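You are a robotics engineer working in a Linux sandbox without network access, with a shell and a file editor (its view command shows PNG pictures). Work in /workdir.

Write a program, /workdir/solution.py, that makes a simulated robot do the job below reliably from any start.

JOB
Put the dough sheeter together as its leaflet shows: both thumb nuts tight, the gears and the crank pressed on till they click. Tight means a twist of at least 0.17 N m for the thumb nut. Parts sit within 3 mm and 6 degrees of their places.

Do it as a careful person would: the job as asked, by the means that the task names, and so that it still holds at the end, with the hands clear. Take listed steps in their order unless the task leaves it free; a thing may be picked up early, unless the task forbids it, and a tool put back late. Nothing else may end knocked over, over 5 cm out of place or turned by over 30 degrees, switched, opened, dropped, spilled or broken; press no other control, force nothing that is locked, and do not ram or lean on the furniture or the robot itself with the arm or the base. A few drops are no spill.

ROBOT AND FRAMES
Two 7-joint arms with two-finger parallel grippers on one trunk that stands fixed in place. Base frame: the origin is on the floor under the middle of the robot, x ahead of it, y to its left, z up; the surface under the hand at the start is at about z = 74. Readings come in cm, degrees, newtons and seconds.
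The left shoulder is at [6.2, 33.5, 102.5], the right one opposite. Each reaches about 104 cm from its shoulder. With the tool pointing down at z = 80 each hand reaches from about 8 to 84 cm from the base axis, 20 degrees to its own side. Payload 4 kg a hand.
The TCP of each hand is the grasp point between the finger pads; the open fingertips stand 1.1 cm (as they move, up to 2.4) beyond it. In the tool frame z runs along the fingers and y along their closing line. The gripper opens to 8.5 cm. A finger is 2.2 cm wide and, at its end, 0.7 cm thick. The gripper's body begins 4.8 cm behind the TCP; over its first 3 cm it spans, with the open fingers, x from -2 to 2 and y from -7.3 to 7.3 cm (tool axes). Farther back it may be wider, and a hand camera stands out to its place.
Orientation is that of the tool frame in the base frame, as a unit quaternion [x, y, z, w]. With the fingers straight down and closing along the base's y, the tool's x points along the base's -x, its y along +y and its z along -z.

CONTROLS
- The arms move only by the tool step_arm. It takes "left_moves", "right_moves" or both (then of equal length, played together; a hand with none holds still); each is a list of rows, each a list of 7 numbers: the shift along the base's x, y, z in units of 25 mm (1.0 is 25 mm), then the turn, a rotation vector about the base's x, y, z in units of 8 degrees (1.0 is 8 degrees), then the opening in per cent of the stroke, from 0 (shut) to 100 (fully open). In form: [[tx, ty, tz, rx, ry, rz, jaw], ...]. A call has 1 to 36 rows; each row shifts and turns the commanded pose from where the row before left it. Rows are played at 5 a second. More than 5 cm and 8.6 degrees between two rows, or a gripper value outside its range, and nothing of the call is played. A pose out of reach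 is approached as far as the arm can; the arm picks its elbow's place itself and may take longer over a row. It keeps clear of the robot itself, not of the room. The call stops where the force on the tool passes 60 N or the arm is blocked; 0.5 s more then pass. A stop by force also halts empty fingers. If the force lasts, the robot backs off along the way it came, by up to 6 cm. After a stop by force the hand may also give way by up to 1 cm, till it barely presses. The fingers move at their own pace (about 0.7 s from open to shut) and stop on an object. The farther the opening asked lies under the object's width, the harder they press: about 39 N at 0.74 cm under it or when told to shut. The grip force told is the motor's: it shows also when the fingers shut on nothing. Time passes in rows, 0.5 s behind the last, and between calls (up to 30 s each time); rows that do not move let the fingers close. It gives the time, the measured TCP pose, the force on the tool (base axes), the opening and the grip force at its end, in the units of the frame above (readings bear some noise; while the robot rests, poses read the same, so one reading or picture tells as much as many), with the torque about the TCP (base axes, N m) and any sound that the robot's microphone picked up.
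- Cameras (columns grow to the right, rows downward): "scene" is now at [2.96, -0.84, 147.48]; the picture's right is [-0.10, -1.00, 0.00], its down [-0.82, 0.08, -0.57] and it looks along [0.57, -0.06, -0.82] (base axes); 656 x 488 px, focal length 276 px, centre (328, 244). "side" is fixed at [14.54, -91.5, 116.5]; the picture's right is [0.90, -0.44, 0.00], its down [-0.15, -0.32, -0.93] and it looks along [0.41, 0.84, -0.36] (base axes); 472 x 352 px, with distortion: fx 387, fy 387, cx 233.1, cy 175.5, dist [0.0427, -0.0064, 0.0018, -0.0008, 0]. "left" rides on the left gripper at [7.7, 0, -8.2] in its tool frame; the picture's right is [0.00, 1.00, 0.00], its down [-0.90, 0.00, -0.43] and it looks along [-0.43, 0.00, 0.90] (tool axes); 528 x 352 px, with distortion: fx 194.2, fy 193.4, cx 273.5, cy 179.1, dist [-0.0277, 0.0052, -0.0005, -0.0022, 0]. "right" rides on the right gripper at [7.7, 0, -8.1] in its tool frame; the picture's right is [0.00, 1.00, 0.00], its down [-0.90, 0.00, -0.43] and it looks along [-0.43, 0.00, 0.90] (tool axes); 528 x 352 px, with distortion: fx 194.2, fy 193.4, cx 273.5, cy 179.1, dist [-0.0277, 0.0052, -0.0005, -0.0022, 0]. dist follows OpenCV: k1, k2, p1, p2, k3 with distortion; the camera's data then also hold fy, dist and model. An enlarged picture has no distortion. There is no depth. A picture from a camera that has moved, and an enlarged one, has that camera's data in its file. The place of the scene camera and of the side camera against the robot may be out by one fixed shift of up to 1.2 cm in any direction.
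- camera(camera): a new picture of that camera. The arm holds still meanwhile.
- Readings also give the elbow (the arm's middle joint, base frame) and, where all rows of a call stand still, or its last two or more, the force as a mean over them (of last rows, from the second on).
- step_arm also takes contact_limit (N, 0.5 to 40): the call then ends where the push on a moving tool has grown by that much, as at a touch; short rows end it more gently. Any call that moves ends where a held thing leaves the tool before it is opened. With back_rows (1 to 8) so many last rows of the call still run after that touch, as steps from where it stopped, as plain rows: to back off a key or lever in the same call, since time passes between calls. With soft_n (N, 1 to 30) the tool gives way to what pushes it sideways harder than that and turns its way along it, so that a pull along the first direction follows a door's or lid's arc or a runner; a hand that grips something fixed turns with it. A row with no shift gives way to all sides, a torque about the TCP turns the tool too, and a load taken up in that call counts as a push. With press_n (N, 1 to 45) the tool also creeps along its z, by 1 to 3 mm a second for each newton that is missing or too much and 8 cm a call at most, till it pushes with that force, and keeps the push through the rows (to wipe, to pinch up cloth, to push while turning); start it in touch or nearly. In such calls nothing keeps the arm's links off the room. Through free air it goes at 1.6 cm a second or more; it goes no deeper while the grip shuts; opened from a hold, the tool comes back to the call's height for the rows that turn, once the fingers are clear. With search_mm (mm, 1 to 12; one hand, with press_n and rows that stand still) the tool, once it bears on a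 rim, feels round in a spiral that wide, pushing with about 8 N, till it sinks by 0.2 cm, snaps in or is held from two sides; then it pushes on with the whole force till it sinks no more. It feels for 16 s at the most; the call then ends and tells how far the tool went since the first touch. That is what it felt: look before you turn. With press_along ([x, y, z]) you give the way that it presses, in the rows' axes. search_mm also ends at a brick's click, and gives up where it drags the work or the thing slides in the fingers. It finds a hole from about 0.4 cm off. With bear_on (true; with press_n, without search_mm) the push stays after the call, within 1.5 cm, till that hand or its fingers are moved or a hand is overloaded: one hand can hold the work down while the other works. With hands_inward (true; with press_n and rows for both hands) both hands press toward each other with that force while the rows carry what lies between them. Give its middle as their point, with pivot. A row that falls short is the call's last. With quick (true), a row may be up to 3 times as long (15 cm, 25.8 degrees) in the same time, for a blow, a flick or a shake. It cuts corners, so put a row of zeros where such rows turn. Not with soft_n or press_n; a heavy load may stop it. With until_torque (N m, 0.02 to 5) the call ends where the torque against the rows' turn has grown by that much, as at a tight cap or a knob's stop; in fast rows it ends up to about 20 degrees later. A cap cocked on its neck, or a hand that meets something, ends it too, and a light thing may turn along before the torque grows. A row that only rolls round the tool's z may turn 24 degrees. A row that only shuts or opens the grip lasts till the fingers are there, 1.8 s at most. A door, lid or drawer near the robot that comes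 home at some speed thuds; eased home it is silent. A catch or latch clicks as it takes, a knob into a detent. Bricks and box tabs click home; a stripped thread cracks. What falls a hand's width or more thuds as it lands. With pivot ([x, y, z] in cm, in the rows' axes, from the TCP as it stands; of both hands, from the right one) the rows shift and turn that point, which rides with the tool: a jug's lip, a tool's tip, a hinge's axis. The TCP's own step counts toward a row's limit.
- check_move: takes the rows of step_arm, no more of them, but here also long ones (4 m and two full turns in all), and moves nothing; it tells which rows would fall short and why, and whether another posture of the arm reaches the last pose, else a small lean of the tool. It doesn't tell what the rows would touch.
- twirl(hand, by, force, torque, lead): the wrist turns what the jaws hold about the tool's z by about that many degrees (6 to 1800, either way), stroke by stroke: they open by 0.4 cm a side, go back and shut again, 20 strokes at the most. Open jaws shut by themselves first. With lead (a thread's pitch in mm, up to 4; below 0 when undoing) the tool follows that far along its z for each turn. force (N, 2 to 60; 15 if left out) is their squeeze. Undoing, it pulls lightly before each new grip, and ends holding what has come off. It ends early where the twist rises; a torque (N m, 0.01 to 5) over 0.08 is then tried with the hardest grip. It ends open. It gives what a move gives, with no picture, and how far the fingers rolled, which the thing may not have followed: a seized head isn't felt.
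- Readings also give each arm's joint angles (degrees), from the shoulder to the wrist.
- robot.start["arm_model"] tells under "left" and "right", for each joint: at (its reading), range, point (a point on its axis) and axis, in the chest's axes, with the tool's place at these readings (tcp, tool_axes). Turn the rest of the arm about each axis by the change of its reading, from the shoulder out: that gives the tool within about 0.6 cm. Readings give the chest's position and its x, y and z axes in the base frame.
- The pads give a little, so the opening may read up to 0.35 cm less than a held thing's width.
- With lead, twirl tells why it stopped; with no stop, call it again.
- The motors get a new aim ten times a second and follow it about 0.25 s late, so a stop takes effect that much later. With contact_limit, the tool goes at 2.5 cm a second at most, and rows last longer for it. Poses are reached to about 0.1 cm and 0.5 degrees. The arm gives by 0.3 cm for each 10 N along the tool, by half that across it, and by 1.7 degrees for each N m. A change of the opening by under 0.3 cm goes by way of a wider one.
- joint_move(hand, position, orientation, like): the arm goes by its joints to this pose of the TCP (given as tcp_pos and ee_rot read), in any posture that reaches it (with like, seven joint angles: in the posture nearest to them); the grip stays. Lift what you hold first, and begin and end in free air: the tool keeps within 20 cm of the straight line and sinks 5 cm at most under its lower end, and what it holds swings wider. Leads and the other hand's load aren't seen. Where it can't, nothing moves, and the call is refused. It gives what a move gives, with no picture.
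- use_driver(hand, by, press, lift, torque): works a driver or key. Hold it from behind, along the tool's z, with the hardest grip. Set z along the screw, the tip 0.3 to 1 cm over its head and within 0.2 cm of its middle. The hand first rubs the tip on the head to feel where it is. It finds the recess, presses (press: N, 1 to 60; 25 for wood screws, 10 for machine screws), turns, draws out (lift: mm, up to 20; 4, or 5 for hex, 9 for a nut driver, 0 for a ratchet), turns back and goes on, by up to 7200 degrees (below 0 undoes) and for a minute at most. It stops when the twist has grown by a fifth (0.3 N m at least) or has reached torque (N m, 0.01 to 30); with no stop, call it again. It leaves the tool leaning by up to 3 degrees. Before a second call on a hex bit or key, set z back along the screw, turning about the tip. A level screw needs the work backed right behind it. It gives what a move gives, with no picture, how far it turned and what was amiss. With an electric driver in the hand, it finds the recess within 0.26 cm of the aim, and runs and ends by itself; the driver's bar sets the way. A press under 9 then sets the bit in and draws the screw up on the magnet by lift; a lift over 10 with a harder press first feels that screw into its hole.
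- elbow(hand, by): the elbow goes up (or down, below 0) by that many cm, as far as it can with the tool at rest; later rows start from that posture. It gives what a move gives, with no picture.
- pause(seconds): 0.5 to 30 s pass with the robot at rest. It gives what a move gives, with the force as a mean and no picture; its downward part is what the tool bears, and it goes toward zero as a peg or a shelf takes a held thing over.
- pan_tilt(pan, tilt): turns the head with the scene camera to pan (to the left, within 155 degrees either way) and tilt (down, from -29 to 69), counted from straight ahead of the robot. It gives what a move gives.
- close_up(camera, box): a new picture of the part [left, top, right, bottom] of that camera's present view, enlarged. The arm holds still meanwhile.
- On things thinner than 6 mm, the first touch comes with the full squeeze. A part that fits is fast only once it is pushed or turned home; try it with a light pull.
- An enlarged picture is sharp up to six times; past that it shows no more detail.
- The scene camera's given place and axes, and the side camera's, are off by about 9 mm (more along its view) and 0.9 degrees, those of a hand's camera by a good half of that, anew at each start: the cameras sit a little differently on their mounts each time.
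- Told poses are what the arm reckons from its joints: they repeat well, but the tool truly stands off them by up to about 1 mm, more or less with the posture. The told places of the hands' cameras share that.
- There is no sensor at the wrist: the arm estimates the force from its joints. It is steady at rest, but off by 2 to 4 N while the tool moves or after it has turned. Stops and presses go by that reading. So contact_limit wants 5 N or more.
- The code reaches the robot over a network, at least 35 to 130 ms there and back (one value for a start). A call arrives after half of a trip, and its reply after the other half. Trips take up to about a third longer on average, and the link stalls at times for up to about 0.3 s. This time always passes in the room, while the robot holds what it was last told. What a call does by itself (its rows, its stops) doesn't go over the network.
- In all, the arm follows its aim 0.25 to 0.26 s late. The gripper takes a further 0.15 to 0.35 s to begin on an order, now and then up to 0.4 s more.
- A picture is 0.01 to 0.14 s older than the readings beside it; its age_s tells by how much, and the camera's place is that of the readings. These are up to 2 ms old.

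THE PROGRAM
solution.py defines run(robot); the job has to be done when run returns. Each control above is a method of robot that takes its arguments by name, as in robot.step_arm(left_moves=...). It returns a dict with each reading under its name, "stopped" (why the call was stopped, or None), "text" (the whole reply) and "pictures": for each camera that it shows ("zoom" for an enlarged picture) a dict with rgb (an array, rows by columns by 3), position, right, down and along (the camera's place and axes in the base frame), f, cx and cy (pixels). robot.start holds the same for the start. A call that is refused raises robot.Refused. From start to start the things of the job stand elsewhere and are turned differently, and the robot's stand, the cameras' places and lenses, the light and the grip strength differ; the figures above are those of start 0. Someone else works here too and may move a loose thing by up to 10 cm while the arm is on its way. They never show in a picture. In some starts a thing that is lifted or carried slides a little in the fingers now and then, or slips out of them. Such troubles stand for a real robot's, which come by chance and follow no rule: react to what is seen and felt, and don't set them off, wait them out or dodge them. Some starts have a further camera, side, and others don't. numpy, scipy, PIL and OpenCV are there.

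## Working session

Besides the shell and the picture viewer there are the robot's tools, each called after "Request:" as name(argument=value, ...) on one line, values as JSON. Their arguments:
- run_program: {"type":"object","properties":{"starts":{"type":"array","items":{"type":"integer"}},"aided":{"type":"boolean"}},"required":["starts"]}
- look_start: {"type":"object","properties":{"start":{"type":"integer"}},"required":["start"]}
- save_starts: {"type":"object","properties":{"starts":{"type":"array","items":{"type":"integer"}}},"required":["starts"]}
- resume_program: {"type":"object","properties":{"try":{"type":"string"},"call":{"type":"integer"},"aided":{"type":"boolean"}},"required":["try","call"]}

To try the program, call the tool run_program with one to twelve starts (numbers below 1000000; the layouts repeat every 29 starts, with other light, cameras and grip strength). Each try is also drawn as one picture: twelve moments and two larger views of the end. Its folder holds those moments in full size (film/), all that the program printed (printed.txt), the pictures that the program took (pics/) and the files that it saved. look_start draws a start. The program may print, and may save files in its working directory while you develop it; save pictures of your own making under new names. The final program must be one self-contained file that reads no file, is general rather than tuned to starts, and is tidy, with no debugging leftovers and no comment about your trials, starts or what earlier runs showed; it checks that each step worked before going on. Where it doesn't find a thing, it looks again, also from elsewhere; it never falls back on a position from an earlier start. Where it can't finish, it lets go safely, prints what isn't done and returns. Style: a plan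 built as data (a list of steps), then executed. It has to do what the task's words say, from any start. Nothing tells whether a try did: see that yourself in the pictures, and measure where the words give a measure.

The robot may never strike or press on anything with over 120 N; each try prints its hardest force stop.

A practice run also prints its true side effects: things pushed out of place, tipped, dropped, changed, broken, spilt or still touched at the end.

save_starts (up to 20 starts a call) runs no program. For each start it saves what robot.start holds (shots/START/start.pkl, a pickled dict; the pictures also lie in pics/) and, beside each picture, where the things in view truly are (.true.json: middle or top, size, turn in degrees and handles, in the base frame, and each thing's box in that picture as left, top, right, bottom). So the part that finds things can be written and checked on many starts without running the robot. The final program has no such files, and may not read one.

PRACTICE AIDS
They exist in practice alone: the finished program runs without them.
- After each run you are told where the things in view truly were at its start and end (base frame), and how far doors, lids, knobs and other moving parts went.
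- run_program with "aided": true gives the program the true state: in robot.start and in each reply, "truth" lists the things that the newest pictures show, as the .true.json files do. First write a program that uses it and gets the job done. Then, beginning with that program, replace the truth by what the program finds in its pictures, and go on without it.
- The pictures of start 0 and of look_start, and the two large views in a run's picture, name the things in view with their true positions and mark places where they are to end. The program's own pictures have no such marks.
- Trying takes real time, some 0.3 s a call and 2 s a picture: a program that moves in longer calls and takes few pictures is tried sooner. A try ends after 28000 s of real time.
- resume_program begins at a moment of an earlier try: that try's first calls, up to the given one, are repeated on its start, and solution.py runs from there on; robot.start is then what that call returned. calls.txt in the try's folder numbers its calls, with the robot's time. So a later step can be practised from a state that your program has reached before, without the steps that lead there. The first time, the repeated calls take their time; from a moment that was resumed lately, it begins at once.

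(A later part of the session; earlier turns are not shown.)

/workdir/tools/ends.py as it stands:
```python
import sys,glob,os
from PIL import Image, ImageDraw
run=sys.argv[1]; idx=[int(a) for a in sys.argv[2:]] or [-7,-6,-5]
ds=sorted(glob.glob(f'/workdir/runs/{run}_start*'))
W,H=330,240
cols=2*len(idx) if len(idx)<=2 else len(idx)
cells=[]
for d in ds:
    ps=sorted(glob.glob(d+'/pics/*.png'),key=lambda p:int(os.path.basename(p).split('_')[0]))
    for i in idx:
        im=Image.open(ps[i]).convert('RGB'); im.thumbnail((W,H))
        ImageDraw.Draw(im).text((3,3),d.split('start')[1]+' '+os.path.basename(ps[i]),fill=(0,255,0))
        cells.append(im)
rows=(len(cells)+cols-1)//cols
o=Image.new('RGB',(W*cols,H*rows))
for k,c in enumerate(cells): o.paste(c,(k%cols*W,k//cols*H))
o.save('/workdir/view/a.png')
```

View /workdir/view/a.png

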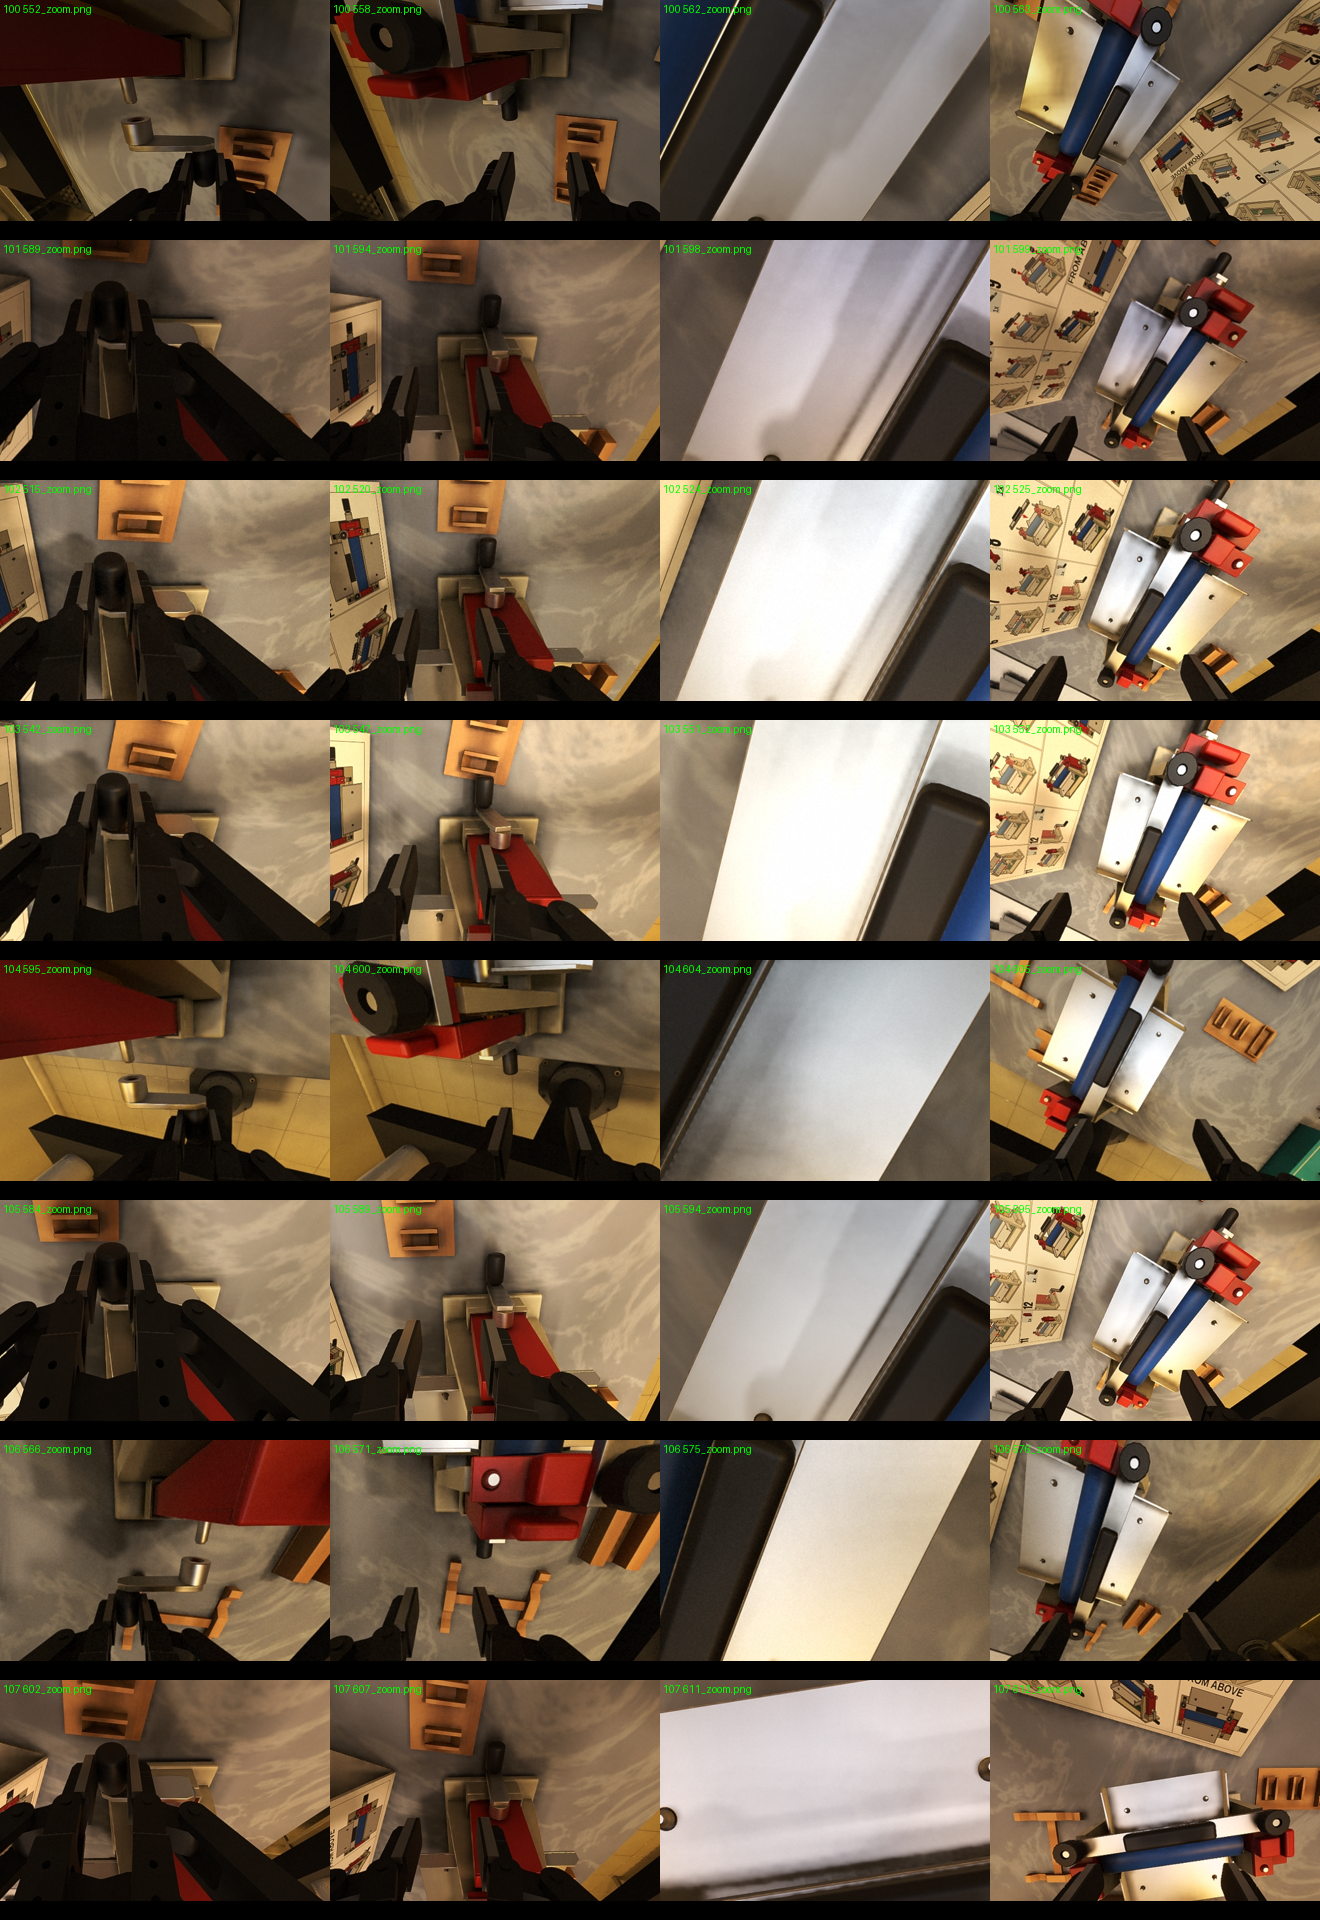

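Request:
run_program(starts=[108,109,110,111,112,113,114,115])

```text
start 108: the program ran to its end; ended at 1263 s after 525 calls; force stops 0; side effects: none; picture: runs/044_start108/film.png
truly, at the start (base frame, cm): sheeter frame middle [51.4, 12.3, 82.9], turned -99.0 degrees; roller scraper middle [35.4, 45.1, 75.8], turned 11.0 degrees; steel roller middle [47.5, 30.5, 76.5], turned -90.0 degrees; blue roller middle [46.3, 37.5, 76.5], turned -90.0 degrees; bearing block middle [36.5, -7.9, 75.8], turned 33.0 degrees; bearing cap middle [28.4, 36.7, 76.2], turned 152.0 degrees; feed shelf middle [32.3, -16.4, 75.0], turned 2.0 degrees; bearing block middle [35.7, -2.1, 75.8], turned 2.0 degrees; bearing cap middle [30.1, 4.2, 76.2], turned 3.0 degrees; feed shelf middle [39.2, -32.5, 75.0], turned 172.0 degrees; tie bar middle [56.4, 51.1, 75.1], turned 33.0 degrees; gear guard middle [66.9, -18.6, 80.2], turned 49.0 degrees; thumb nut middle [47.5, -14.1, 74.9], turned -135.0 degrees; thumb nut middle [48.5, -6.0, 74.9], turned 99.0 degrees; brass gear middle [56.6, -7.6, 76.5], turned -180.0 degrees; black gear middle [56.6, -12.4, 76.5], turned -180.0 degrees
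truly, at the end (base frame, cm): sheeter frame middle [51.4, 12.3, 82.9], turned -99.0 degrees; roller scraper middle [51.6, 13.5, 77.2], turned -99.0 degrees; steel roller middle [51.2, 11.5, 81.2], turned -9.0 degrees; blue roller middle [51.4, 12.8, 85.5], turned 171.0 degrees; bearing block middle [50.0, 3.8, 84.0], turned 81.0 degrees; bearing cap middle [53.1, 23.2, 88.5], turned 81.0 degrees; feed shelf middle [57.4, 12.6, 83.6], turned 81.0 degrees; bearing block middle [53.1, 23.2, 84.0], turned 81.0 degrees; bearing cap middle [50.0, 3.8, 88.5], turned 81.0 degrees; feed shelf middle [45.7, 14.4, 83.6], turned -99.0 degrees; tie bar middle [54.3, 13.1, 90.4], turned -99.0 degrees; gear guard middle [49.6, 1.6, 84.2], turned -99.0 degrees; thumb nut middle [52.7, 3.4, 91.0], turned -152.0 degrees; thumb nut middle [55.8, 22.7, 91.0], turned 121.0 degrees; brass gear middle [49.7, 2.0, 81.2], turned 171.0 degrees; black gear middle [49.7, 2.0, 85.5], turned 171.0 degrees
Done: find the frame and the parts
Done: have the frame within reach
Done: make room round the frame
Done: lay the scraper in the base's channel
Done: lay the steel roller in the lower slots
Done: slide a bearing block in at the gear end
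Done: slide a bearing block in at the plain end
Done: lay the blue roller on the blocks
Done: set a feed shelf on the pins of the studs' side
Done: set a feed shelf on the pins of the other side
Done: set a bearing cap on the gear end
Done: set a bearing cap on the plain end
Done: lay the tie bar over the studs
Done: put a thumb nut on the gear end's stud
Done: screw the gear end's thumb nut tight
Done: put a thumb nut on the plain end's stud
Done: screw the plain end's thumb nut tight
Done: press the brass gear on the steel roller
Done: press the black gear on the blue roller
Done: stand the gear guard in its pocket
Done: press the crank on the steel roller
Done: see that the shelves and the guard still sit

start 109: the program ran to its end; ended at 1326 s after 544 calls; force stops 0; side effects: none; picture: runs/044_start109/film.png
truly, at the start (base frame, cm): sheeter frame middle [51.8, 7.9, 82.9], turned -93.0 degrees; roller scraper middle [28.3, 45.3, 75.8], turned 110.0 degrees; steel roller middle [47.6, 30.5, 76.5], turned -90.0 degrees; blue roller middle [46.3, 37.5, 76.5], turned -90.0 degrees; bearing block middle [30.8, 33.9, 75.8], turned -32.0 degrees; bearing cap middle [34.5, 14.3, 76.3], turned 167.0 degrees; feed shelf middle [34.9, -17.9, 75.0], turned 4.0 degrees; bearing block middle [28.8, 28.7, 75.8], turned -163.0 degrees; bearing cap middle [28.3, -2.2, 76.2], turned -149.0 degrees; feed shelf middle [36.1, -30.3, 75.0], turned 7.0 degrees; tie bar middle [44.0, 47.2, 75.1], turned -151.0 degrees; gear guard middle [35.6, 0.8, 80.2], turned -149.0 degrees; thumb nut middle [25.3, 7.6, 74.9], turned -48.0 degrees; thumb nut middle [41.0, -9.8, 74.9], turned -175.0 degrees; brass gear middle [56.6, -7.6, 76.5], turned 180.0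 degrees; black gear middle [56.6, -12.4, 76.5], turned 180.0 degrees
truly, at the end (base frame, cm): sheeter frame middle [51.8, 7.9, 82.9], turned -93.0 degrees; roller scraper middle [51.9, 9.1, 77.2], turned 87.0 degrees; steel roller middle [51.8, 7.1, 81.2], turned 177.0 degrees; blue roller middle [51.8, 8.4, 85.5], turned 177.0 degrees; bearing block middle [51.3, -0.7, 84.0], turned 87.0 degrees; bearing cap middle [51.3, -0.7, 88.5], turned -93.0 degrees; feed shelf middle [57.9, 8.8, 83.6], turned 87.0 degrees; bearing block middle [52.5, 18.9, 84.0], turned 87.0 degrees; bearing cap middle [52.5, 18.9, 88.5], turned -93.0 degrees; feed shelf middle [45.9, 9.4, 83.6], turned 87.0 degrees; tie bar middle [54.6, 8.9, 90.4], turned 87.0 degrees; gear guard middle [51.2, -3.0, 84.2], turned -93.0 degrees; thumb nut middle [55.2, 18.7, 91.0], turned -39.0 degrees; thumb nut middle [54.0, -0.8, 91.0], turned -161.0 degrees; brass gear middle [51.2, -2.5, 81.2], turned -3.0 degrees; black gear middle [51.2, -2.5, 85.5], turned 177.0 degrees
Done: find the frame and the parts
Done: have the frame within reach
Done: make room round the frame
Done: lay the scraper in the base's channel
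Done: lay the steel roller in the lower slots
Done: slide a bearing block in at the gear end
Done: slide a bearing block in at the plain end
Done: lay the blue roller on the blocks
Done: set a feed shelf on the pins of the studs' side
Done: set a feed shelf on the pins of the other side
Done: set a bearing cap on the gear end
Done: set a bearing cap on the plain end
Done: lay the tie bar over the studs
Done: put a thumb nut on the gear end's stud
Done: screw the gear end's thumb nut tight
Done: put a thumb nut on the plain end's stud
Done: screw the plain end's thumb nut tight
Setback (press the brass gear on the steel roller): the brass gear could not reach its seat as it was held
Done: press the brass gear on the steel roller
Done: press the black gear on the blue roller
Done: stand the gear guard in its pocket
Setback (press the crank on the steel roller): the crank slipped out of the fingers
Done: press the crank on the steel roller
Done: see that the shelves and the guard still sit

start 110: the program ran to its end; ended at 1452 s after 612 calls; force stops 0; side effects: none; picture: runs/044_start110/film.png
truly, at the start (base frame, cm): sheeter frame middle [49.6, 17.4, 82.9], turned -78.0 degrees; roller scraper middle [27.1, 54.9, 75.8], turned -84.0 degrees; steel roller middle [47.6, 35.5, 76.5], turned -90.0 degrees; blue roller middle [46.3, 42.5, 76.5], turned -90.0 degrees; bearing block middle [32.1, 6.6, 75.8], turned 59.0 degrees; bearing cap middle [33.9, 54.7, 76.2], turned -159.0 degrees; feed shelf middle [35.2, -10.0, 75.0], turned -170.0 degrees; bearing block middle [25.0, 11.3, 75.8], turned -56.0 degrees; bearing cap middle [27.2, 17.5, 75.0], turned 61.0 degrees; feed shelf middle [36.5, -22.4, 75.0], turned 6.0 degrees;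 tie bar middle [47.7, 47.5, 75.1], turned -178.0 degrees; gear guard middle [64.4, -27.5, 80.2], turned 53.0 degrees; thumb nut middle [47.4, -6.0, 74.9], turned 149.0 degrees; thumb nut middle [26.4, 5.5, 74.9], turned -89.0 degrees; brass gear middle [56.6, -2.6, 76.5], turned 180.0 degrees; black gear middle [56.6, -7.4, 76.5], turned 180.0 degrees
truly, at the end (base frame, cm): sheeter frame middle [49.6, 17.4, 82.9], turned -78.0 degrees; roller scraper middle [49.4, 18.5, 77.2], turned -78.0 degrees; steel roller middle [49.7, 16.6, 81.2], turned -168.0 degrees; blue roller middle [49.4, 17.8, 85.5], turned -169.0 degrees; bearing block middle [51.3, 9.0, 84.0], turned 101.0 degrees; bearing cap middle [47.4, 28.1, 88.5], turned 102.0 degrees; feed shelf middle [55.2, 19.7, 83.6], turned -78.0 degrees; bearing block middle [47.3, 28.2, 84.0], turned -78.0 degrees; bearing cap middle [51.3, 8.9, 88.5], turned 102.0 degrees; feed shelf middle [43.5, 17.3, 83.6], turned -78.0 degrees; tie bar middle [52.0, 19.1, 90.4], turned -78.0 degrees; gear guard middle [51.7, 6.7, 84.2], turned -78.0 degrees; thumb nut middle [53.9, 9.5, 91.0], turned 139.0 degrees; thumb nut middle [50.0, 28.7, 91.0], turned -125.0 degrees; brass gear middle [51.7, 7.1, 81.2], turned -168.0 degrees; black gear middle [51.6, 7.1, 85.5], turned -169.0 degrees
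Done: find the frame and the parts
Done: have the frame within reach
Done: make room round the frame
Done: lay the scraper in the base's channel
Done: lay the steel roller in the lower slots
Done: slide a bearing block in at the gear end
Done: slide a bearing block in at the plain end
Done: lay the blue roller on the blocks
Done: set a feed shelf on the pins of the studs' side
Done: set a feed shelf on the pins of the other side
Setback (set a bearing cap on the gear end): the bearing cap slipped out of the fingers
Done: set a bearing cap on the gear end
Setback (set a bearing cap on the plain end): the bearing cap stopped 1.6 cm short of its seat
Done: set a bearing cap on the plain end
Setback (lay the tie bar over the studs): the tie bar slipped out of the fingers
Done: lay the tie bar over the studs
Done: put a thumb nut on the gear end's stud
Done: screw the gear end's thumb nut tight
Done: put a thumb nut on the plain end's stud
Done: screw the plain end's thumb nut tight
Done: press the brass gear on the steel roller
Done: press the black gear on the blue roller
Done: stand the gear guard in its pocket
Done: press the crank on the steel roller
Done: see that the shelves and the guard still sit

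start 111: the program ran to its end; ended at 1189 s after 500 calls; force stops 0; side effects: none; picture: runs/044_start111/film.png
truly, at the start (base frame, cm): sheeter frame middle [55.6, 12.2, 82.9], turned -88.0 degrees; roller scraper middle [41.6, 53.1, 75.8], turned 1.0 degrees; steel roller middle [52.5, 30.5, 76.5], turned -90.0 degrees; blue roller middle [51.3, 37.5, 76.5], turned -90.0 degrees; bearing block middle [29.8, 24.3, 75.8], turned -84.0 degrees; bearing cap middle [36.8, 23.5, 76.7], turned -90.0 degrees; feed shelf middle [46.6, -14.2, 75.0], turned -84.0 degrees; bearing block middle [35.2, 38.6, 75.8], turned -74.0 degrees; bearing cap middle [33.4, 0.7, 76.2], turned -4.0 degrees; feed shelf middle [41.8, -31.1, 75.0], turned -170.0 degrees; tie bar middle [40.3, 46.0, 75.1], turned 13.0 degrees; gear guard middle [32.4, -9.5, 80.2], turned -62.0 degrees; thumb nut middle [36.3, 29.1, 74.9], turned -35.0 degrees; thumb nut middle [39.1, 3.0, 74.9], turned 53.0 degrees; brass gear middle [61.6, -7.6, 76.5], turned -180.0 degrees; black gear middle [61.6, -12.4, 76.5], turned -180.0 degrees
truly, at the end (base frame, cm): sheeter frame middle [55.6, 12.2, 82.9], turned -88.0 degrees; roller scraper middle [55.5, 13.4, 77.2], turned -89.0 degrees; steel roller middle [55.6, 11.4, 81.2], turned -178.0 degrees; blue roller middle [55.6, 12.7, 85.5], turned -179.0 degrees; bearing block middle [55.3, 23.3, 84.0], turned -89.0 degrees; bearing cap middle [55.4, 23.2, 88.5], turned -89.0 degrees; feed shelf middle [61.6, 13.5, 83.6], turned -89.0 degrees; bearing block middle [55.8, 3.6, 84.0], turned -88.0 degrees; bearing cap middle [55.9, 3.6, 88.5], turned -89.0 degrees; feed shelf middle [49.6, 13.3, 83.6], turned -88.0 degrees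; tie bar middle [58.3, 13.4, 90.4], turned -88.0 degrees; gear guard middle [55.9, 1.4, 84.2], turned -89.0 degrees; thumb nut middle [58.0, 23.3, 91.0], turned -86.0 degrees; thumb nut middle [58.5, 3.7, 91.0], turned 47.0 degrees; brass gear middle [55.9, 1.8, 81.2], turned -178.0 degrees; black gear middle [55.9, 1.8, 85.5], turned -179.0 degrees
Done: find the frame and the parts
Done: have the frame within reach
Done: make room round the frame
Done: lay the scraper in the base's channel
Done: lay the steel roller in the lower slots
Done: slide a bearing block in at the gear end
Done: slide a bearing block in at the plain end
Done: lay the blue roller on the blocks
Done: set a feed shelf on the pins of the studs' side
Done: set a feed shelf on the pins of the other side
Done: set a bearing cap on the gear end
Done: set a bearing cap on the plain end
Done: lay the tie bar over the studs
Done: put a thumb nut on the gear end's stud
Done: screw the gear end's thumb nut tight
Done: put a thumb nut on the plain end's stud
Done: screw the plain end's thumb nut tight
Done: press the brass gear on the steel roller
Done: press the black gear on the blue roller
Done: stand the gear guard in its pocket
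Done: press the crank on the steel roller
Done: see that the shelves and the guard still sit

start 112: the program ran to its end; ended at 1259 s after 522 calls; force stops 0; side effects: none; picture: runs/044_start112/film.png
truly, at the start (base frame, cm): sheeter frame middle [53.4, 11.8, 82.9], turned -90.0 degrees; roller scraper middle [40.6, 43.0, 75.8], turned -1.0 degrees; steel roller middle [47.6, 30.5, 76.5], turned -90.0 degrees; blue roller middle [46.3, 37.5, 76.5], turned -90.0 degrees; bearing block middle [47.2, -9.3, 75.8], turned 102.0 degrees; bearing cap middle [27.8, 48.4, 76.2], turned -21.0 degrees; feed shelf middle [33.0, -13.6, 75.0], turned -17.0 degrees; bearing block middle [24.7, 35.3, 75.8], turned 59.0 degrees; bearing cap middle [35.2, 8.7, 76.2], turned -160.0 degrees; feed shelf middle [39.5, -29.0, 75.0], turned -35.0 degrees; tie bar middle [55.6, 47.7, 75.1], turned 1.0 degrees; gear guard middle [71.3, -18.7, 80.2], turned 25.0 degrees; thumb nut middle [29.5, 9.0, 74.9], turned 67.0 degrees; thumb nut middle [46.0, -17.4, 74.9], turned 68.0 degrees; brass gear middle [56.6, -7.6, 76.5], turned 180.0 degrees; black gear middle [56.6, -12.4, 76.5], turned 180.0 degrees
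truly, at the end (base frame, cm): sheeter frame middle [53.4, 11.8, 82.9], turned -90.0 degrees; roller scraper middle [53.4, 13.0, 77.2], turned -90.0 degrees; steel roller middle [53.4, 11.0, 81.2], turned 180.0 degrees; blue roller middle [53.3, 12.3, 85.5], turned 179.0 degrees; bearing block middle [53.3, 3.2, 84.0], turned 89.0 degrees; bearing cap middle [53.5, 22.8, 88.5], turned -90.0 degrees; feed shelf middle [59.4, 12.9, 83.6], turned 90.0 degrees; bearing block middle [53.5, 22.8, 84.0], turned -90.0 degrees; bearing cap middle [53.4, 3.1, 88.5], turned -91.0 degrees; feed shelf middle [47.5, 13.1, 83.6], turned 90.0 degrees; tie bar middle [56.1, 13.0, 90.4], turned -90.0 degrees; gear guard middle [53.4, 0.9, 84.2], turned -91.0 degrees; thumb nut middle [56.2, 22.8, 91.0], turned 75.0 degrees; thumb nut middle [56.0, 3.2, 91.0], turned 75.0 degrees; brass gear middle [53.3, 1.3, 81.2], turned 180.0 degrees; black gear middle [53.2, 1.4, 85.5], turned 179.0 degrees
Done: find the frame and the parts
Done: have the frame within reach
Done: make room round the frame
Done: lay the scraper in the base's channel
Done: lay the steel roller in the lower slots
Done: slide a bearing block in at the gear end
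Done: slide a bearing block in at the plain end
Done: lay the blue roller on the blocks
Done: set a feed shelf on the pins of the studs' side
Done: set a feed shelf on the pins of the other side
Done: set a bearing cap on the gear end
Done: set a bearing cap on the plain end
Done: lay the tie bar over the studs
Done: put a thumb nut on the gear end's stud
Done: screw the gear end's thumb nut tight
Done: put a thumb nut on the plain end's stud
Done: screw the plain end's thumb nut tight
Done: press the brass gear on the steel roller
Done: press the black gear on the blue roller
Done: stand the gear guard in its pocket
Done: press the crank on the steel roller
Done: see that the shelves and the guard still sit

start 113: the program ran to its end; ended at 1224 s after 505 calls; force stops 0; side effects: none; picture: runs/044_start113/film.png
truly, at the start (base frame, cm): sheeter frame middle [51.0, 1.6, 82.9], turned -88.0 degrees; roller scraper middle [33.0, 39.6, 75.8], turned -81.0 degrees; steel roller middle [52.5, 20.5, 76.5], turned -90.0 degrees; blue roller middle [51.3, 27.5, 76.5], turned -90.0 degrees; bearing block middle [51.2, -16.3, 75.8], turned 124.0 degrees; bearing cap middle [33.3, 22.4, 76.2], turned 67.0 degrees; feed shelf middle [47.5, -27.6, 75.0], turned 7.0 degrees; bearing block middle [63.2, -1.0, 75.8], turned -165.0 degrees; bearing cap middle [34.9, -1.0, 76.2], turned 169.0 degrees; feed shelf middle [39.9, -39.7, 75.0], turned 167.0 degrees; tie bar middle [52.6, 38.5, 75.1], turned 15.0 degrees; gear guard middle [69.3, -39.9, 80.2], turned 121.0 degrees; thumb nut middle [30.1, 10.3, 74.9], turned -7.0 degrees; thumb nut middle [37.3, -14.0, 74.9], turned -72.0 degrees; brass gear middle [61.6, -17.6, 76.5], turned -180.0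 degrees; black gear middle [61.6, -22.4, 76.5], turned -180.0 degrees
truly, at the end (base frame, cm): sheeter frame middle [51.0, 1.6, 82.9], turned -88.0 degrees; roller scraper middle [51.0, 2.8, 77.2], turned -88.0 degrees; steel roller middle [51.0, 0.8, 81.2], turned -178.0 degrees; blue roller middle [51.0, 2.1, 85.5], turned -178.0 degrees; bearing block middle [51.3, -7.1, 84.0], turned 92.0 degrees; bearing cap middle [51.3, -7.1, 88.5], turned 92.0 degrees; feed shelf middle [57.0, 3.0, 83.6], turned -88.0 degrees; bearing block middle [50.6, 12.6, 84.0], turned 92.0 degrees; bearing cap middle [50.6, 12.6, 88.5], turned -88.0 degrees; feed shelf middle [45.0, 2.6, 83.6], turned -88.0 degrees; tie bar middle [53.7, 2.9, 90.4], turned -88.0 degrees; gear guard middle [51.3, -9.3, 84.2], turned -88.0 degrees; thumb nut middle [53.3, 12.7, 91.0], turned -29.0 degrees; thumb nut middle [54.0, -6.9, 91.0], turned -89.0 degrees; brass gear middle [51.3, -8.9, 81.2], turned -178.0 degrees; black gear middle [51.3, -8.8, 85.5], turned -178.0 degrees
Done: find the frame and the parts
Done: have the frame within reach
Done: make room round the frame
Done: lay the scraper in the base's channel
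Done: lay the steel roller in the lower slots
Done: slide a bearing block in at the gear end
Done: slide a bearing block in at the plain end
Done: lay the blue roller on the blocks
Done: set a feed shelf on the pins of the studs' side
Done: set a feed shelf on the pins of the other side
Done: set a bearing cap on the gear end
Done: set a bearing cap on the plain end
Done: lay the tie bar over the studs
Done: put a thumb nut on the gear end's stud
Done: screw the gear end's thumb nut tight
Done: put a thumb nut on the plain end's stud
Done: screw the plain end's thumb nut tight
Done: press the brass gear on the steel roller
Done: press the black gear on the blue roller
Done: stand the gear guard in its pocket
Setback (press the crank on the steel roller): the fingers met something on the way to the crank
Setback (press the crank on the steel roller): the crank is not where it seemed to be
Done: press the crank on the steel roller
Done: see that the shelves and the guard still sit

start 114: the program ran to its end; ended at 1221 s after 512 calls; force stops 0; side effects: none; picture: runs/044_start114/film.png
truly, at the start (base frame, cm): sheeter frame middle [46.9, -3.9, 82.9], turned -90.0 degrees; roller scraper middle [35.6, 35.4, 75.8], turned 163.0 degrees; steel roller middle [47.5, 15.5, 76.5], turned -90.0 degrees; blue roller middle [46.3, 22.5, 76.5], turned -90.0 degrees; bearing block middle [34.2, -20.2, 75.8], turned -25.0 degrees; bearing cap middle [29.5, 23.5, 76.2], turned 148.0 degrees; feed shelf middle [43.3, -29.7, 75.0], turned 20.0 degrees; bearing block middle [33.8, -14.7, 75.8], turned -102.0 degrees; bearing cap middle [32.6, -6.2, 76.2], turned 51.0 degrees; feed shelf middle [35.5, -42.2, 75.0], turned 0.0 degrees; tie bar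 middle [46.5, 27.8, 75.1], turned -1.0 degrees; gear guard middle [50.5, -39.8, 80.2], turned -51.0 degrees; thumb nut middle [36.8, -50.8, 74.9], turned 179.0 degrees; thumb nut middle [24.0, -5.9, 74.9], turned -125.0 degrees; brass gear middle [56.6, -22.6, 76.5], turned -180.0 degrees; black gear middle [56.6, -27.4, 76.5], turned -180.0 degrees
truly, at the end (base frame, cm): sheeter frame middle [46.9, -3.9, 82.9], turned -90.0 degrees; roller scraper middle [46.9, -2.8, 77.2], turned 90.0 degrees; steel roller middle [46.8, -4.7, 81.2], turned -180.0 degrees; blue roller middle [46.9, -3.4, 85.5], turned -180.0 degrees; bearing block middle [46.9, -12.5, 84.0], turned 90.0 degrees; bearing cap middle [46.9, 7.1, 88.5], turned 90.0 degrees; feed shelf middle [52.9, -2.7, 83.6], turned -89.0 degrees; bearing block middle [46.9, 7.1, 84.0], turned -90.0 degrees; bearing cap middle [46.9, -12.5, 88.5], turned 90.0 degrees; feed shelf middle [40.9, -2.7, 83.6], turned 90.0 degrees; tie bar middle [49.6, -2.6, 90.4], turned -90.0 degrees; gear guard middle [47.0, -14.7, 84.2], turned -90.0 degrees; thumb nut middle [49.5, 7.1, 91.0], turned -92.0 degrees; thumb nut middle [49.6, -12.5, 91.0], turned -138.0 degrees; brass gear middle [46.9, -14.4, 81.2], turned -180.0 degrees; black gear middle [46.9, -14.3, 85.5], turned -180.0 degrees
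Done: find the frame and the parts
Done: have the frame within reach
Done: make room round the frame
Done: lay the scraper in the base's channel
Done: lay the steel roller in the lower slots
Done: slide a bearing block in at the gear end
Done: slide a bearing block in at the plain end
Done: lay the blue roller on the blocks
Done: set a feed shelf on the pins of the studs' side
Done: set a feed shelf on the pins of the other side
Done: set a bearing cap on the gear end
Done: set a bearing cap on the plain end
Done: lay the tie bar over the studs
Done: put a thumb nut on the gear end's stud
Done: screw the gear end's thumb nut tight
Done: put a thumb nut on the plain end's stud
Done: screw the plain end's thumb nut tight
Done: press the brass gear on the steel roller
Done: press the black gear on the blue roller
Done: stand the gear guard in its pocket
Done: press the crank on the steel roller
Done: see that the shelves and the guard still sit

start 115: the program ran to its end; ended at 1393 s after 568 calls; force stops 0; side effects: none; picture: runs/044_start115/film.png
truly, at the start (base frame, cm): sheeter frame middle [52.5, 8.6, 82.9], turned -91.0 degrees; roller scraper middle [52.0, 51.2, 75.8], turned -17.0 degrees; steel roller middle [52.6, 25.5, 76.5], turned -90.0 degrees; blue roller middle [51.3, 32.5, 76.5], turned -90.0 degrees; bearing block middle [36.9, 26.6, 75.8], turned -1.0 degrees; bearing cap middle [36.7, 15.3, 76.7], turned -115.0 degrees; feed shelf middle [46.1, -21.0, 75.0], turned 1.0 degrees; bearing block middle [33.7, 33.8, 75.8], turned 14.0 degrees; bearing cap middle [31.3, -1.7, 76.2], turned 159.0 degrees; feed shelf middle [41.0, -34.3, 75.0], turned 8.0 degrees; tie bar middle [52.8, 42.4, 75.1], turned -172.0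 degrees; gear guard middle [62.8, -2.6, 74.9], turned -109.0 degrees; thumb nut middle [67.2, 6.9, 74.9], turned -169.0 degrees; thumb nut middle [40.5, -11.0, 74.9], turned 81.0 degrees; brass gear middle [61.6, -12.6, 76.5], turned 180.0 degrees; black gear middle [61.6, -17.4, 76.5], turned 180.0 degrees
truly, at the end (base frame, cm): sheeter frame middle [52.5, 8.7, 82.9], turned -91.0 degrees; roller scraper middle [52.5, 9.8, 77.2], turned -91.0 degrees; steel roller middle [52.4, 7.9, 81.2], turned 179.0 degrees; blue roller middle [52.5, 9.1, 85.5], turned 180.0 degrees; bearing block middle [52.4, 0.0, 84.0], turned 90.0 degrees; bearing cap middle [52.6, 19.6, 88.5], turned -90.0 degrees; feed shelf middle [58.5, 9.8, 83.6], turned 90.0 degrees; bearing block middle [52.6, 19.7, 84.0], turned 90.0 degrees; bearing cap middle [52.4, 0.1, 88.5], turned -91.0 degrees; feed shelf middle [46.5, 9.9, 83.6], turned 90.0 degrees; tie bar middle [55.2, 9.9, 90.4], turned 90.0 degrees; gear guard middle [52.4, -2.2, 84.2], turned -90.0 degrees; thumb nut middle [55.1, 0.0, 91.0], turned 162.0 degrees; thumb nut middle [55.3, 19.6, 91.0], turned 101.0 degrees; brass gear middle [52.3, -1.8, 81.2], turned -1.0 degrees; black gear middle [52.4, -1.8, 85.5], turned 180.0 degrees
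Done: find the frame and the parts
Done: have the frame within reach
Done: make room round the frame
Done: lay the scraper in the base's channel
Done: lay the steel roller in the lower slots
Done: slide a bearing block in at the gear end
Setback (slide a bearing block in at the plain end): the bearing block slipped out of the fingers
Done: slide a bearing block in at the plain end
Done: lay the blue roller on the blocks
Done: set a feed shelf on the pins of the studs' side
Done: set a feed shelf on the pins of the other side
Done: set a bearing cap on the gear end
Done: set a bearing cap on the plain end
Done: lay the tie bar over the studs
Done: put a thumb nut on the gear end's stud
Done: screw the gear end's thumb nut tight
Done: put a thumb nut on the plain end's stud
Done: screw the plain end's thumb nut tight
Setback (press the brass gear on the steel roller): the brass gear slipped out of the fingers
Done: press the brass gear on the steel roller
Done: press the black gear on the blue roller
Done: stand the gear guard in its pocket
Done: press the crank on the steel roller
Done: see that the shelves and the guard still sit
```

```bash
cd /workdir && python3 tools/ends.py 044 -7 -1; cat runs/044_start113/printed.txt | tail -8 | cut -c1-200; sed -n '549,720p' src/75_fitter.py; cat src/80_plan.py
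```

```text
Done: screw the plain end's thumb nut tight
Done: press the brass gear on the steel roller
Done: press the black gear on the blue roller
Done: stand the gear guard in its pocket
Setback (press the crank on the steel roller): the fingers met something on the way to the crank
Setback (press the crank on the steel roller): the crank is not where it seemed to be
Done: press the crank on the steel roller
Done: see that the shelves and the guard still sit
    def bring_home(self, step):
        hand, bench, thing = self.use(self.hand.name), self.bench, self.hand.held
        for looked in (False, True):
            visit = self.onward(self.seat_berth(step))
            if visit is None or hand.tries > 1:
                self.set_down()
                raise Setback(f"the {thing.kind.name} could not reach its seat as it was held")
            if not looked or sum(distance(hand.aim, visit.loaded[-1])) > 6:
                hand.travel(visit.loaded[-1], bench.things)
            if not looked:
                self.sight(apply(bench.frame.pose, FRAME.shape.corners))
        seat, allowance = inverse(bench.frame.pose) @ visit.pose, (visit.pose - visit.loaded[0] @ hand.hold)[:3, 3]
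        hand.way_out, hand.tries = [pose(allowance) @ tool for tool in visit.loaded], hand.tries + 1
        hand.go(beyond(hand.way_out, np.linalg.norm(step.way))[::-1], contact_limit=TOUCH + 2)
        self.sight(apply(visit.pose, thing.kind.shape.corners + box(4, 4, 1)))
        goal, way = bench.frame.pose @ seat @ inverse(hand.hold), bench.frame.pose[:3, :3] @ step.way
        hand.way_out = [goal @ inverse(visit.loaded[0]) @ tool for tool in visit.loaded]
        hand.go([pose(way) @ goal])
        if not self.feel_home(goal, unit(way), step.clicks):
            if thing.kind.tip:
                hand.hold = hand.hold @ turn(180 * Z)
                hand.grasp = replace(hand.grasp, pose=turn(180 * Z) @ hand.grasp.pose)
            raise Setback(f"the {thing.kind.name} did not click this way round")
        self.let_go(visit)
        self.confirm(step, thing)

    def feel_home(self, goal, out, clicks):
        """Move in to the goal, feeling round where the part bears on a rim; False if a due click fails to come."""
        hand, sounds, inward = self.hand, len(self.link.sounds), (-out).tolist()

        def short():
            return (hand.tool - goal)[:3, 3] @ out

        def clicked():
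            return any(word in str(self.link.sounds[sounds:]) for word in ("snap", "click"))

        def arrived():
            hand.follow([pose(-(short() + 0.45) * out) @ hand.aim], 0.3, contact_limit=TOUCH)
            return short() < 0.15 or (clicks and clicked())

        def arrived_beside(offset):
            hand.follow([pose(0.3 * out) @ hand.aim, pose((short() + 0.3) * out + offset) @ goal])
            return arrived()

        def arrived_by_search():
            hand.follow([hand.aim] * 3, press_n=9, search_mm=3, press_along=inward)
            return arrived()

        across = [axis for axis in self.bench.frame.pose[:3, :3].T if abs(axis @ out) < 0.5]
        offsets = [length * way * axis for length in (0.11, 0.22) for axis in across for way in (1, -1)]
        if not (arrived() or any(map(arrived_beside, offsets)) or arrived_by_search() or short() < 0.3):
            raise Setback(f"the {hand.held.kind.name} stopped {short():.1f} cm short of its seat")
        if clicks and not clicked():
            hand.follow([hand.aim] * 5, press_n=12, press_along=inward)
        return clicked() or not clicks

    def confirm(self, step, thing):
        """Check in a picture that a part sits where it belongs."""
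        bench = self.bench
        view = self.hand.look(apply(thing.pose, thing.kind.shape.corners + box(5, 5, 5)))
        bench.track_frame(view)
        seat = nearest(step.seats, inverse(bench.frame.pose) @ thing.pose)
        way = bench.frame.pose[:3, :3] @ step.way
        length, angle = bench.seat_miss(view, thing, step.seats if step.spins else [seat], way)
        if step.clicks or (length < 0.28 and angle < 5.5):
            thing.seat = nearest(step.seats, inverse(bench.frame.pose) @ thing.pose)
            bench.place_frame(bench.frame.pose)
        else:
            thing.seat, thing.way, thing.studied = None, way, length < math.inf
            raise Setback(f"the {thing.kind.name} does not sit right")

    def recheck(self, step):
        """Look again at the parts that merely rest on the frame, and put right what has shifted."""
        for earlier in PLAN[:PLAN.index(step)]:
            if earlier.kind in (SHELF, GUARD):
                thing = self.bench.seated(earlier)
                if thing:
                    self.view_of(thing.middle, 1)
                    self.confirm(earlier, thing)
                else:
                    self.fit(earlier)

    # -- Screwing --

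    @staticmethod
    def stroke(name, nut, things):
        """The longest turn about a nut (given by its pose) that a hand can make in one go, as tool poses."""
        tools = [pose(apply(nut, (0, 0, 0.3 + fingertip(2.3)))) @ turn(-angle * Z) @ DOWN
                 for angle in range(0, 360, 20)]
        free = [leeway(name, [tool, tool @ shift(z=-2.5)]).min() > 0
                and all(gap(hand_shape(3.3), tool, thing) > LEAST_GAP for thing in things) for tool in tools]
        runs = [[]]
        for tool, usable in 2 * list(zip(tools, free)):
            if not (usable and followable(name, runs[-1][-1:] + [tool])):
                runs.append([])
            runs[-1] += [tool] * bool(usable)
        return max(runs, key=len)

    def screw(self, step):
        """Run a nut down its stud in long, light strokes, and tighten it."""
        bench = self.bench
        nut = min((thing for thing in bench.things if thing.kind is step.kind),
                  key=lambda thing: distance(thing.pose, bench.frame.pose @ step.seats[0])[0])
        start = bench.frame.pose @ pose(step.way) @ step.seats[0]
        name, tools = max(((name, self.stroke(name, start, bench.others(nut))) for name in HANDS),
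                          key=lambda option: len(option[1]) + 3 * (option[0] == self.hand.name))
        if len(tools) < SHORTEST_STROKE:
            raise Setback("no hand can turn the nut where it is")
        hand = self.use(name)
        way_in = [*hand.way_up(tools[0])[::-1], tools[0]]
        hand.travel(way_in[0], bench.things)
        hand.set_jaws(3.3)
        try:
            hand.go(way_in, contact_limit=TOUCH + 2)
            if nut.seat is not None:
                nut.seat = None
                self.run_down(tools, 0.9 * 360 * step.way[2] / PITCH)
            hand.follow(tools[3:4], angle=24)
            self.tighten()
        finally:
            hand.way_out = [hand.aim, *hand.way_up(hand.aim)]
        hand.withdraw()
        self.confirm(step, nut)

    def run_down(self, tools, angle):
        hand = self.hand
        while angle > 40:
            stroke, hand.opening = tools[:1 + int(angle / 20)], 1.95
            stopped = hand.follow(stroke, angle=24, until_torque=0.45)["stopped"]
            if hand.width < 2.05:
                hand.set_jaws(3.3)
                raise Setback("the fingers find no nut on the stud")
            hand.opening = 3.3
            reached = np.argmin([distance(tool, hand.aim)[1] for tool in stroke])
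            hand.follow([hand.aim, stroke[reached]])
            hand.follow(stroke[reached::-1], angle=24)
            angle = 0 if stopped else angle - 20 * reached

    def tighten(self):
        hand, stopped = self.hand, None
        for _ in range(5):
            stopped = stopped or self.link.call("twirl", hand=hand.name, by=720, force=20, torque=TIGHT,
                                                lead=4 * PITCH)["stopped"]
        hand.aim, hand.opening = hand.tool, hand.width
        if "torque asked" not in (stopped or ""):
            raise Setback(f"the nut did not come tight: {stopped}")


# ---------------------------------------------------------------------------
# The job, in the leaflet's order
# ---------------------------------------------------------------------------

@dataclass(eq=False)
class Step:
    """seat and way are in the frame's axes; the part comes in straight from seat + way."""
    text: str
    action: callable
    kind: Kind = None
    seat: tuple = None
    way: np.ndarray = None
    clicks: bool = False
    spins: bool = False     # the part may sit turned any way about its shaft

    @property
    def seats(self):
        return [pose(self.seat) @ way for way in (about(X, 24) if self.spins else self.kind.symmetries)]


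PLAN = [
    Step("find the frame and the parts", Fitter.survey),
    Step("have the frame within reach", Fitter.bring_near),
    Step("make room round the frame", Fitter.make_room),
    Step("lay the scraper in the base's channel", Fitter.fit, SCRAPER, (0, 0, 1.45), 2.5 * Z),
    Step("lay the steel roller in the lower slots", Fitter.fit, STEEL_ROLLER, (0, 0, 7.2), 3.5 * Z),
    Step("slide a bearing block in at the gear end", Fitter.fit, BLOCK, (9.8, 0, 8.2), 7.5 * Z),
    Step("slide a bearing block in at the plain end", Fitter.fit, BLOCK, (-9.8, 0, 8.2), 7.5 * Z),
    Step("lay the blue roller on the blocks", Fitter.fit, BLUE_ROLLER, (0, 0, 11.46), 5 * Z),
    Step("set a feed shelf on the pins of the studs' side", Fitter.fit, SHELF, (0, 6, 8.58), 2.2 * Z),
    Step("set a feed shelf on the pins of the other side", Fitter.fit, SHELF, (0, -6, 8.58), 2.2 * Z),
    Step("set a bearing cap on the gear end", Fitter.fit, CAP, (9.8, 0, 12.26), 4.5 * Z),
    Step("set a bearing cap on the plain end", Fitter.fit, CAP, (-9.8, 0, 12.26), 4.5 * Z),
    Step("lay the tie bar over the studs", Fitter.fit, TIE_BAR, (0, 2.7, 15.27), 3.8 * Z),
    Step("put a thumb nut on the gear end's stud", Fitter.fit, NUT, (9.8, 2.7, 16.8), 2.3 * Z),
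    Step("screw the gear end's thumb nut tight", Fitter.screw, NUT, (9.8, 2.7, 16.07), 0.73 * Z),
    Step("put a thumb nut on the plain end's stud", Fitter.fit, NUT, (-9.8, 2.7, 16.8), 2.3 * Z),
    Step("screw the plain end's thumb nut tight", Fitter.screw, NUT, (-9.8, 2.7, 16.07), 0.73 * Z),
    Step("press the brass gear on the steel roller", Fitter.fit, BRASS_GEAR, (11.7, 0, 7.2), 4.8 * X, clicks=True),
    Step("press the black gear on the blue roller", Fitter.fit, BLACK_GEAR, (11.7, 0, 11.46), 2.6 * X, clicks=True),
    Step("stand the gear guard in its pocket", Fitter.fit, GUARD, (12.05, 0, 4.0), 10.7 * Z),
    Step("press the crank on the steel roller", Fitter.fit, CRANK, (13.28, 0, 7.2), 2.8 * X, clicks=True, spins=True),
    Step("see that the shelves and the guard still sit", Fitter.recheck),
]


def run(robot):
    fitter, left = Fitter(robot), list(PLAN)
    while left and fitter.carry_out(left[0]):
        print("Done:", left.pop(0).text)
    fitter.stand_down()
    for step in left:
        print("NOT DONE:", step.text)
```

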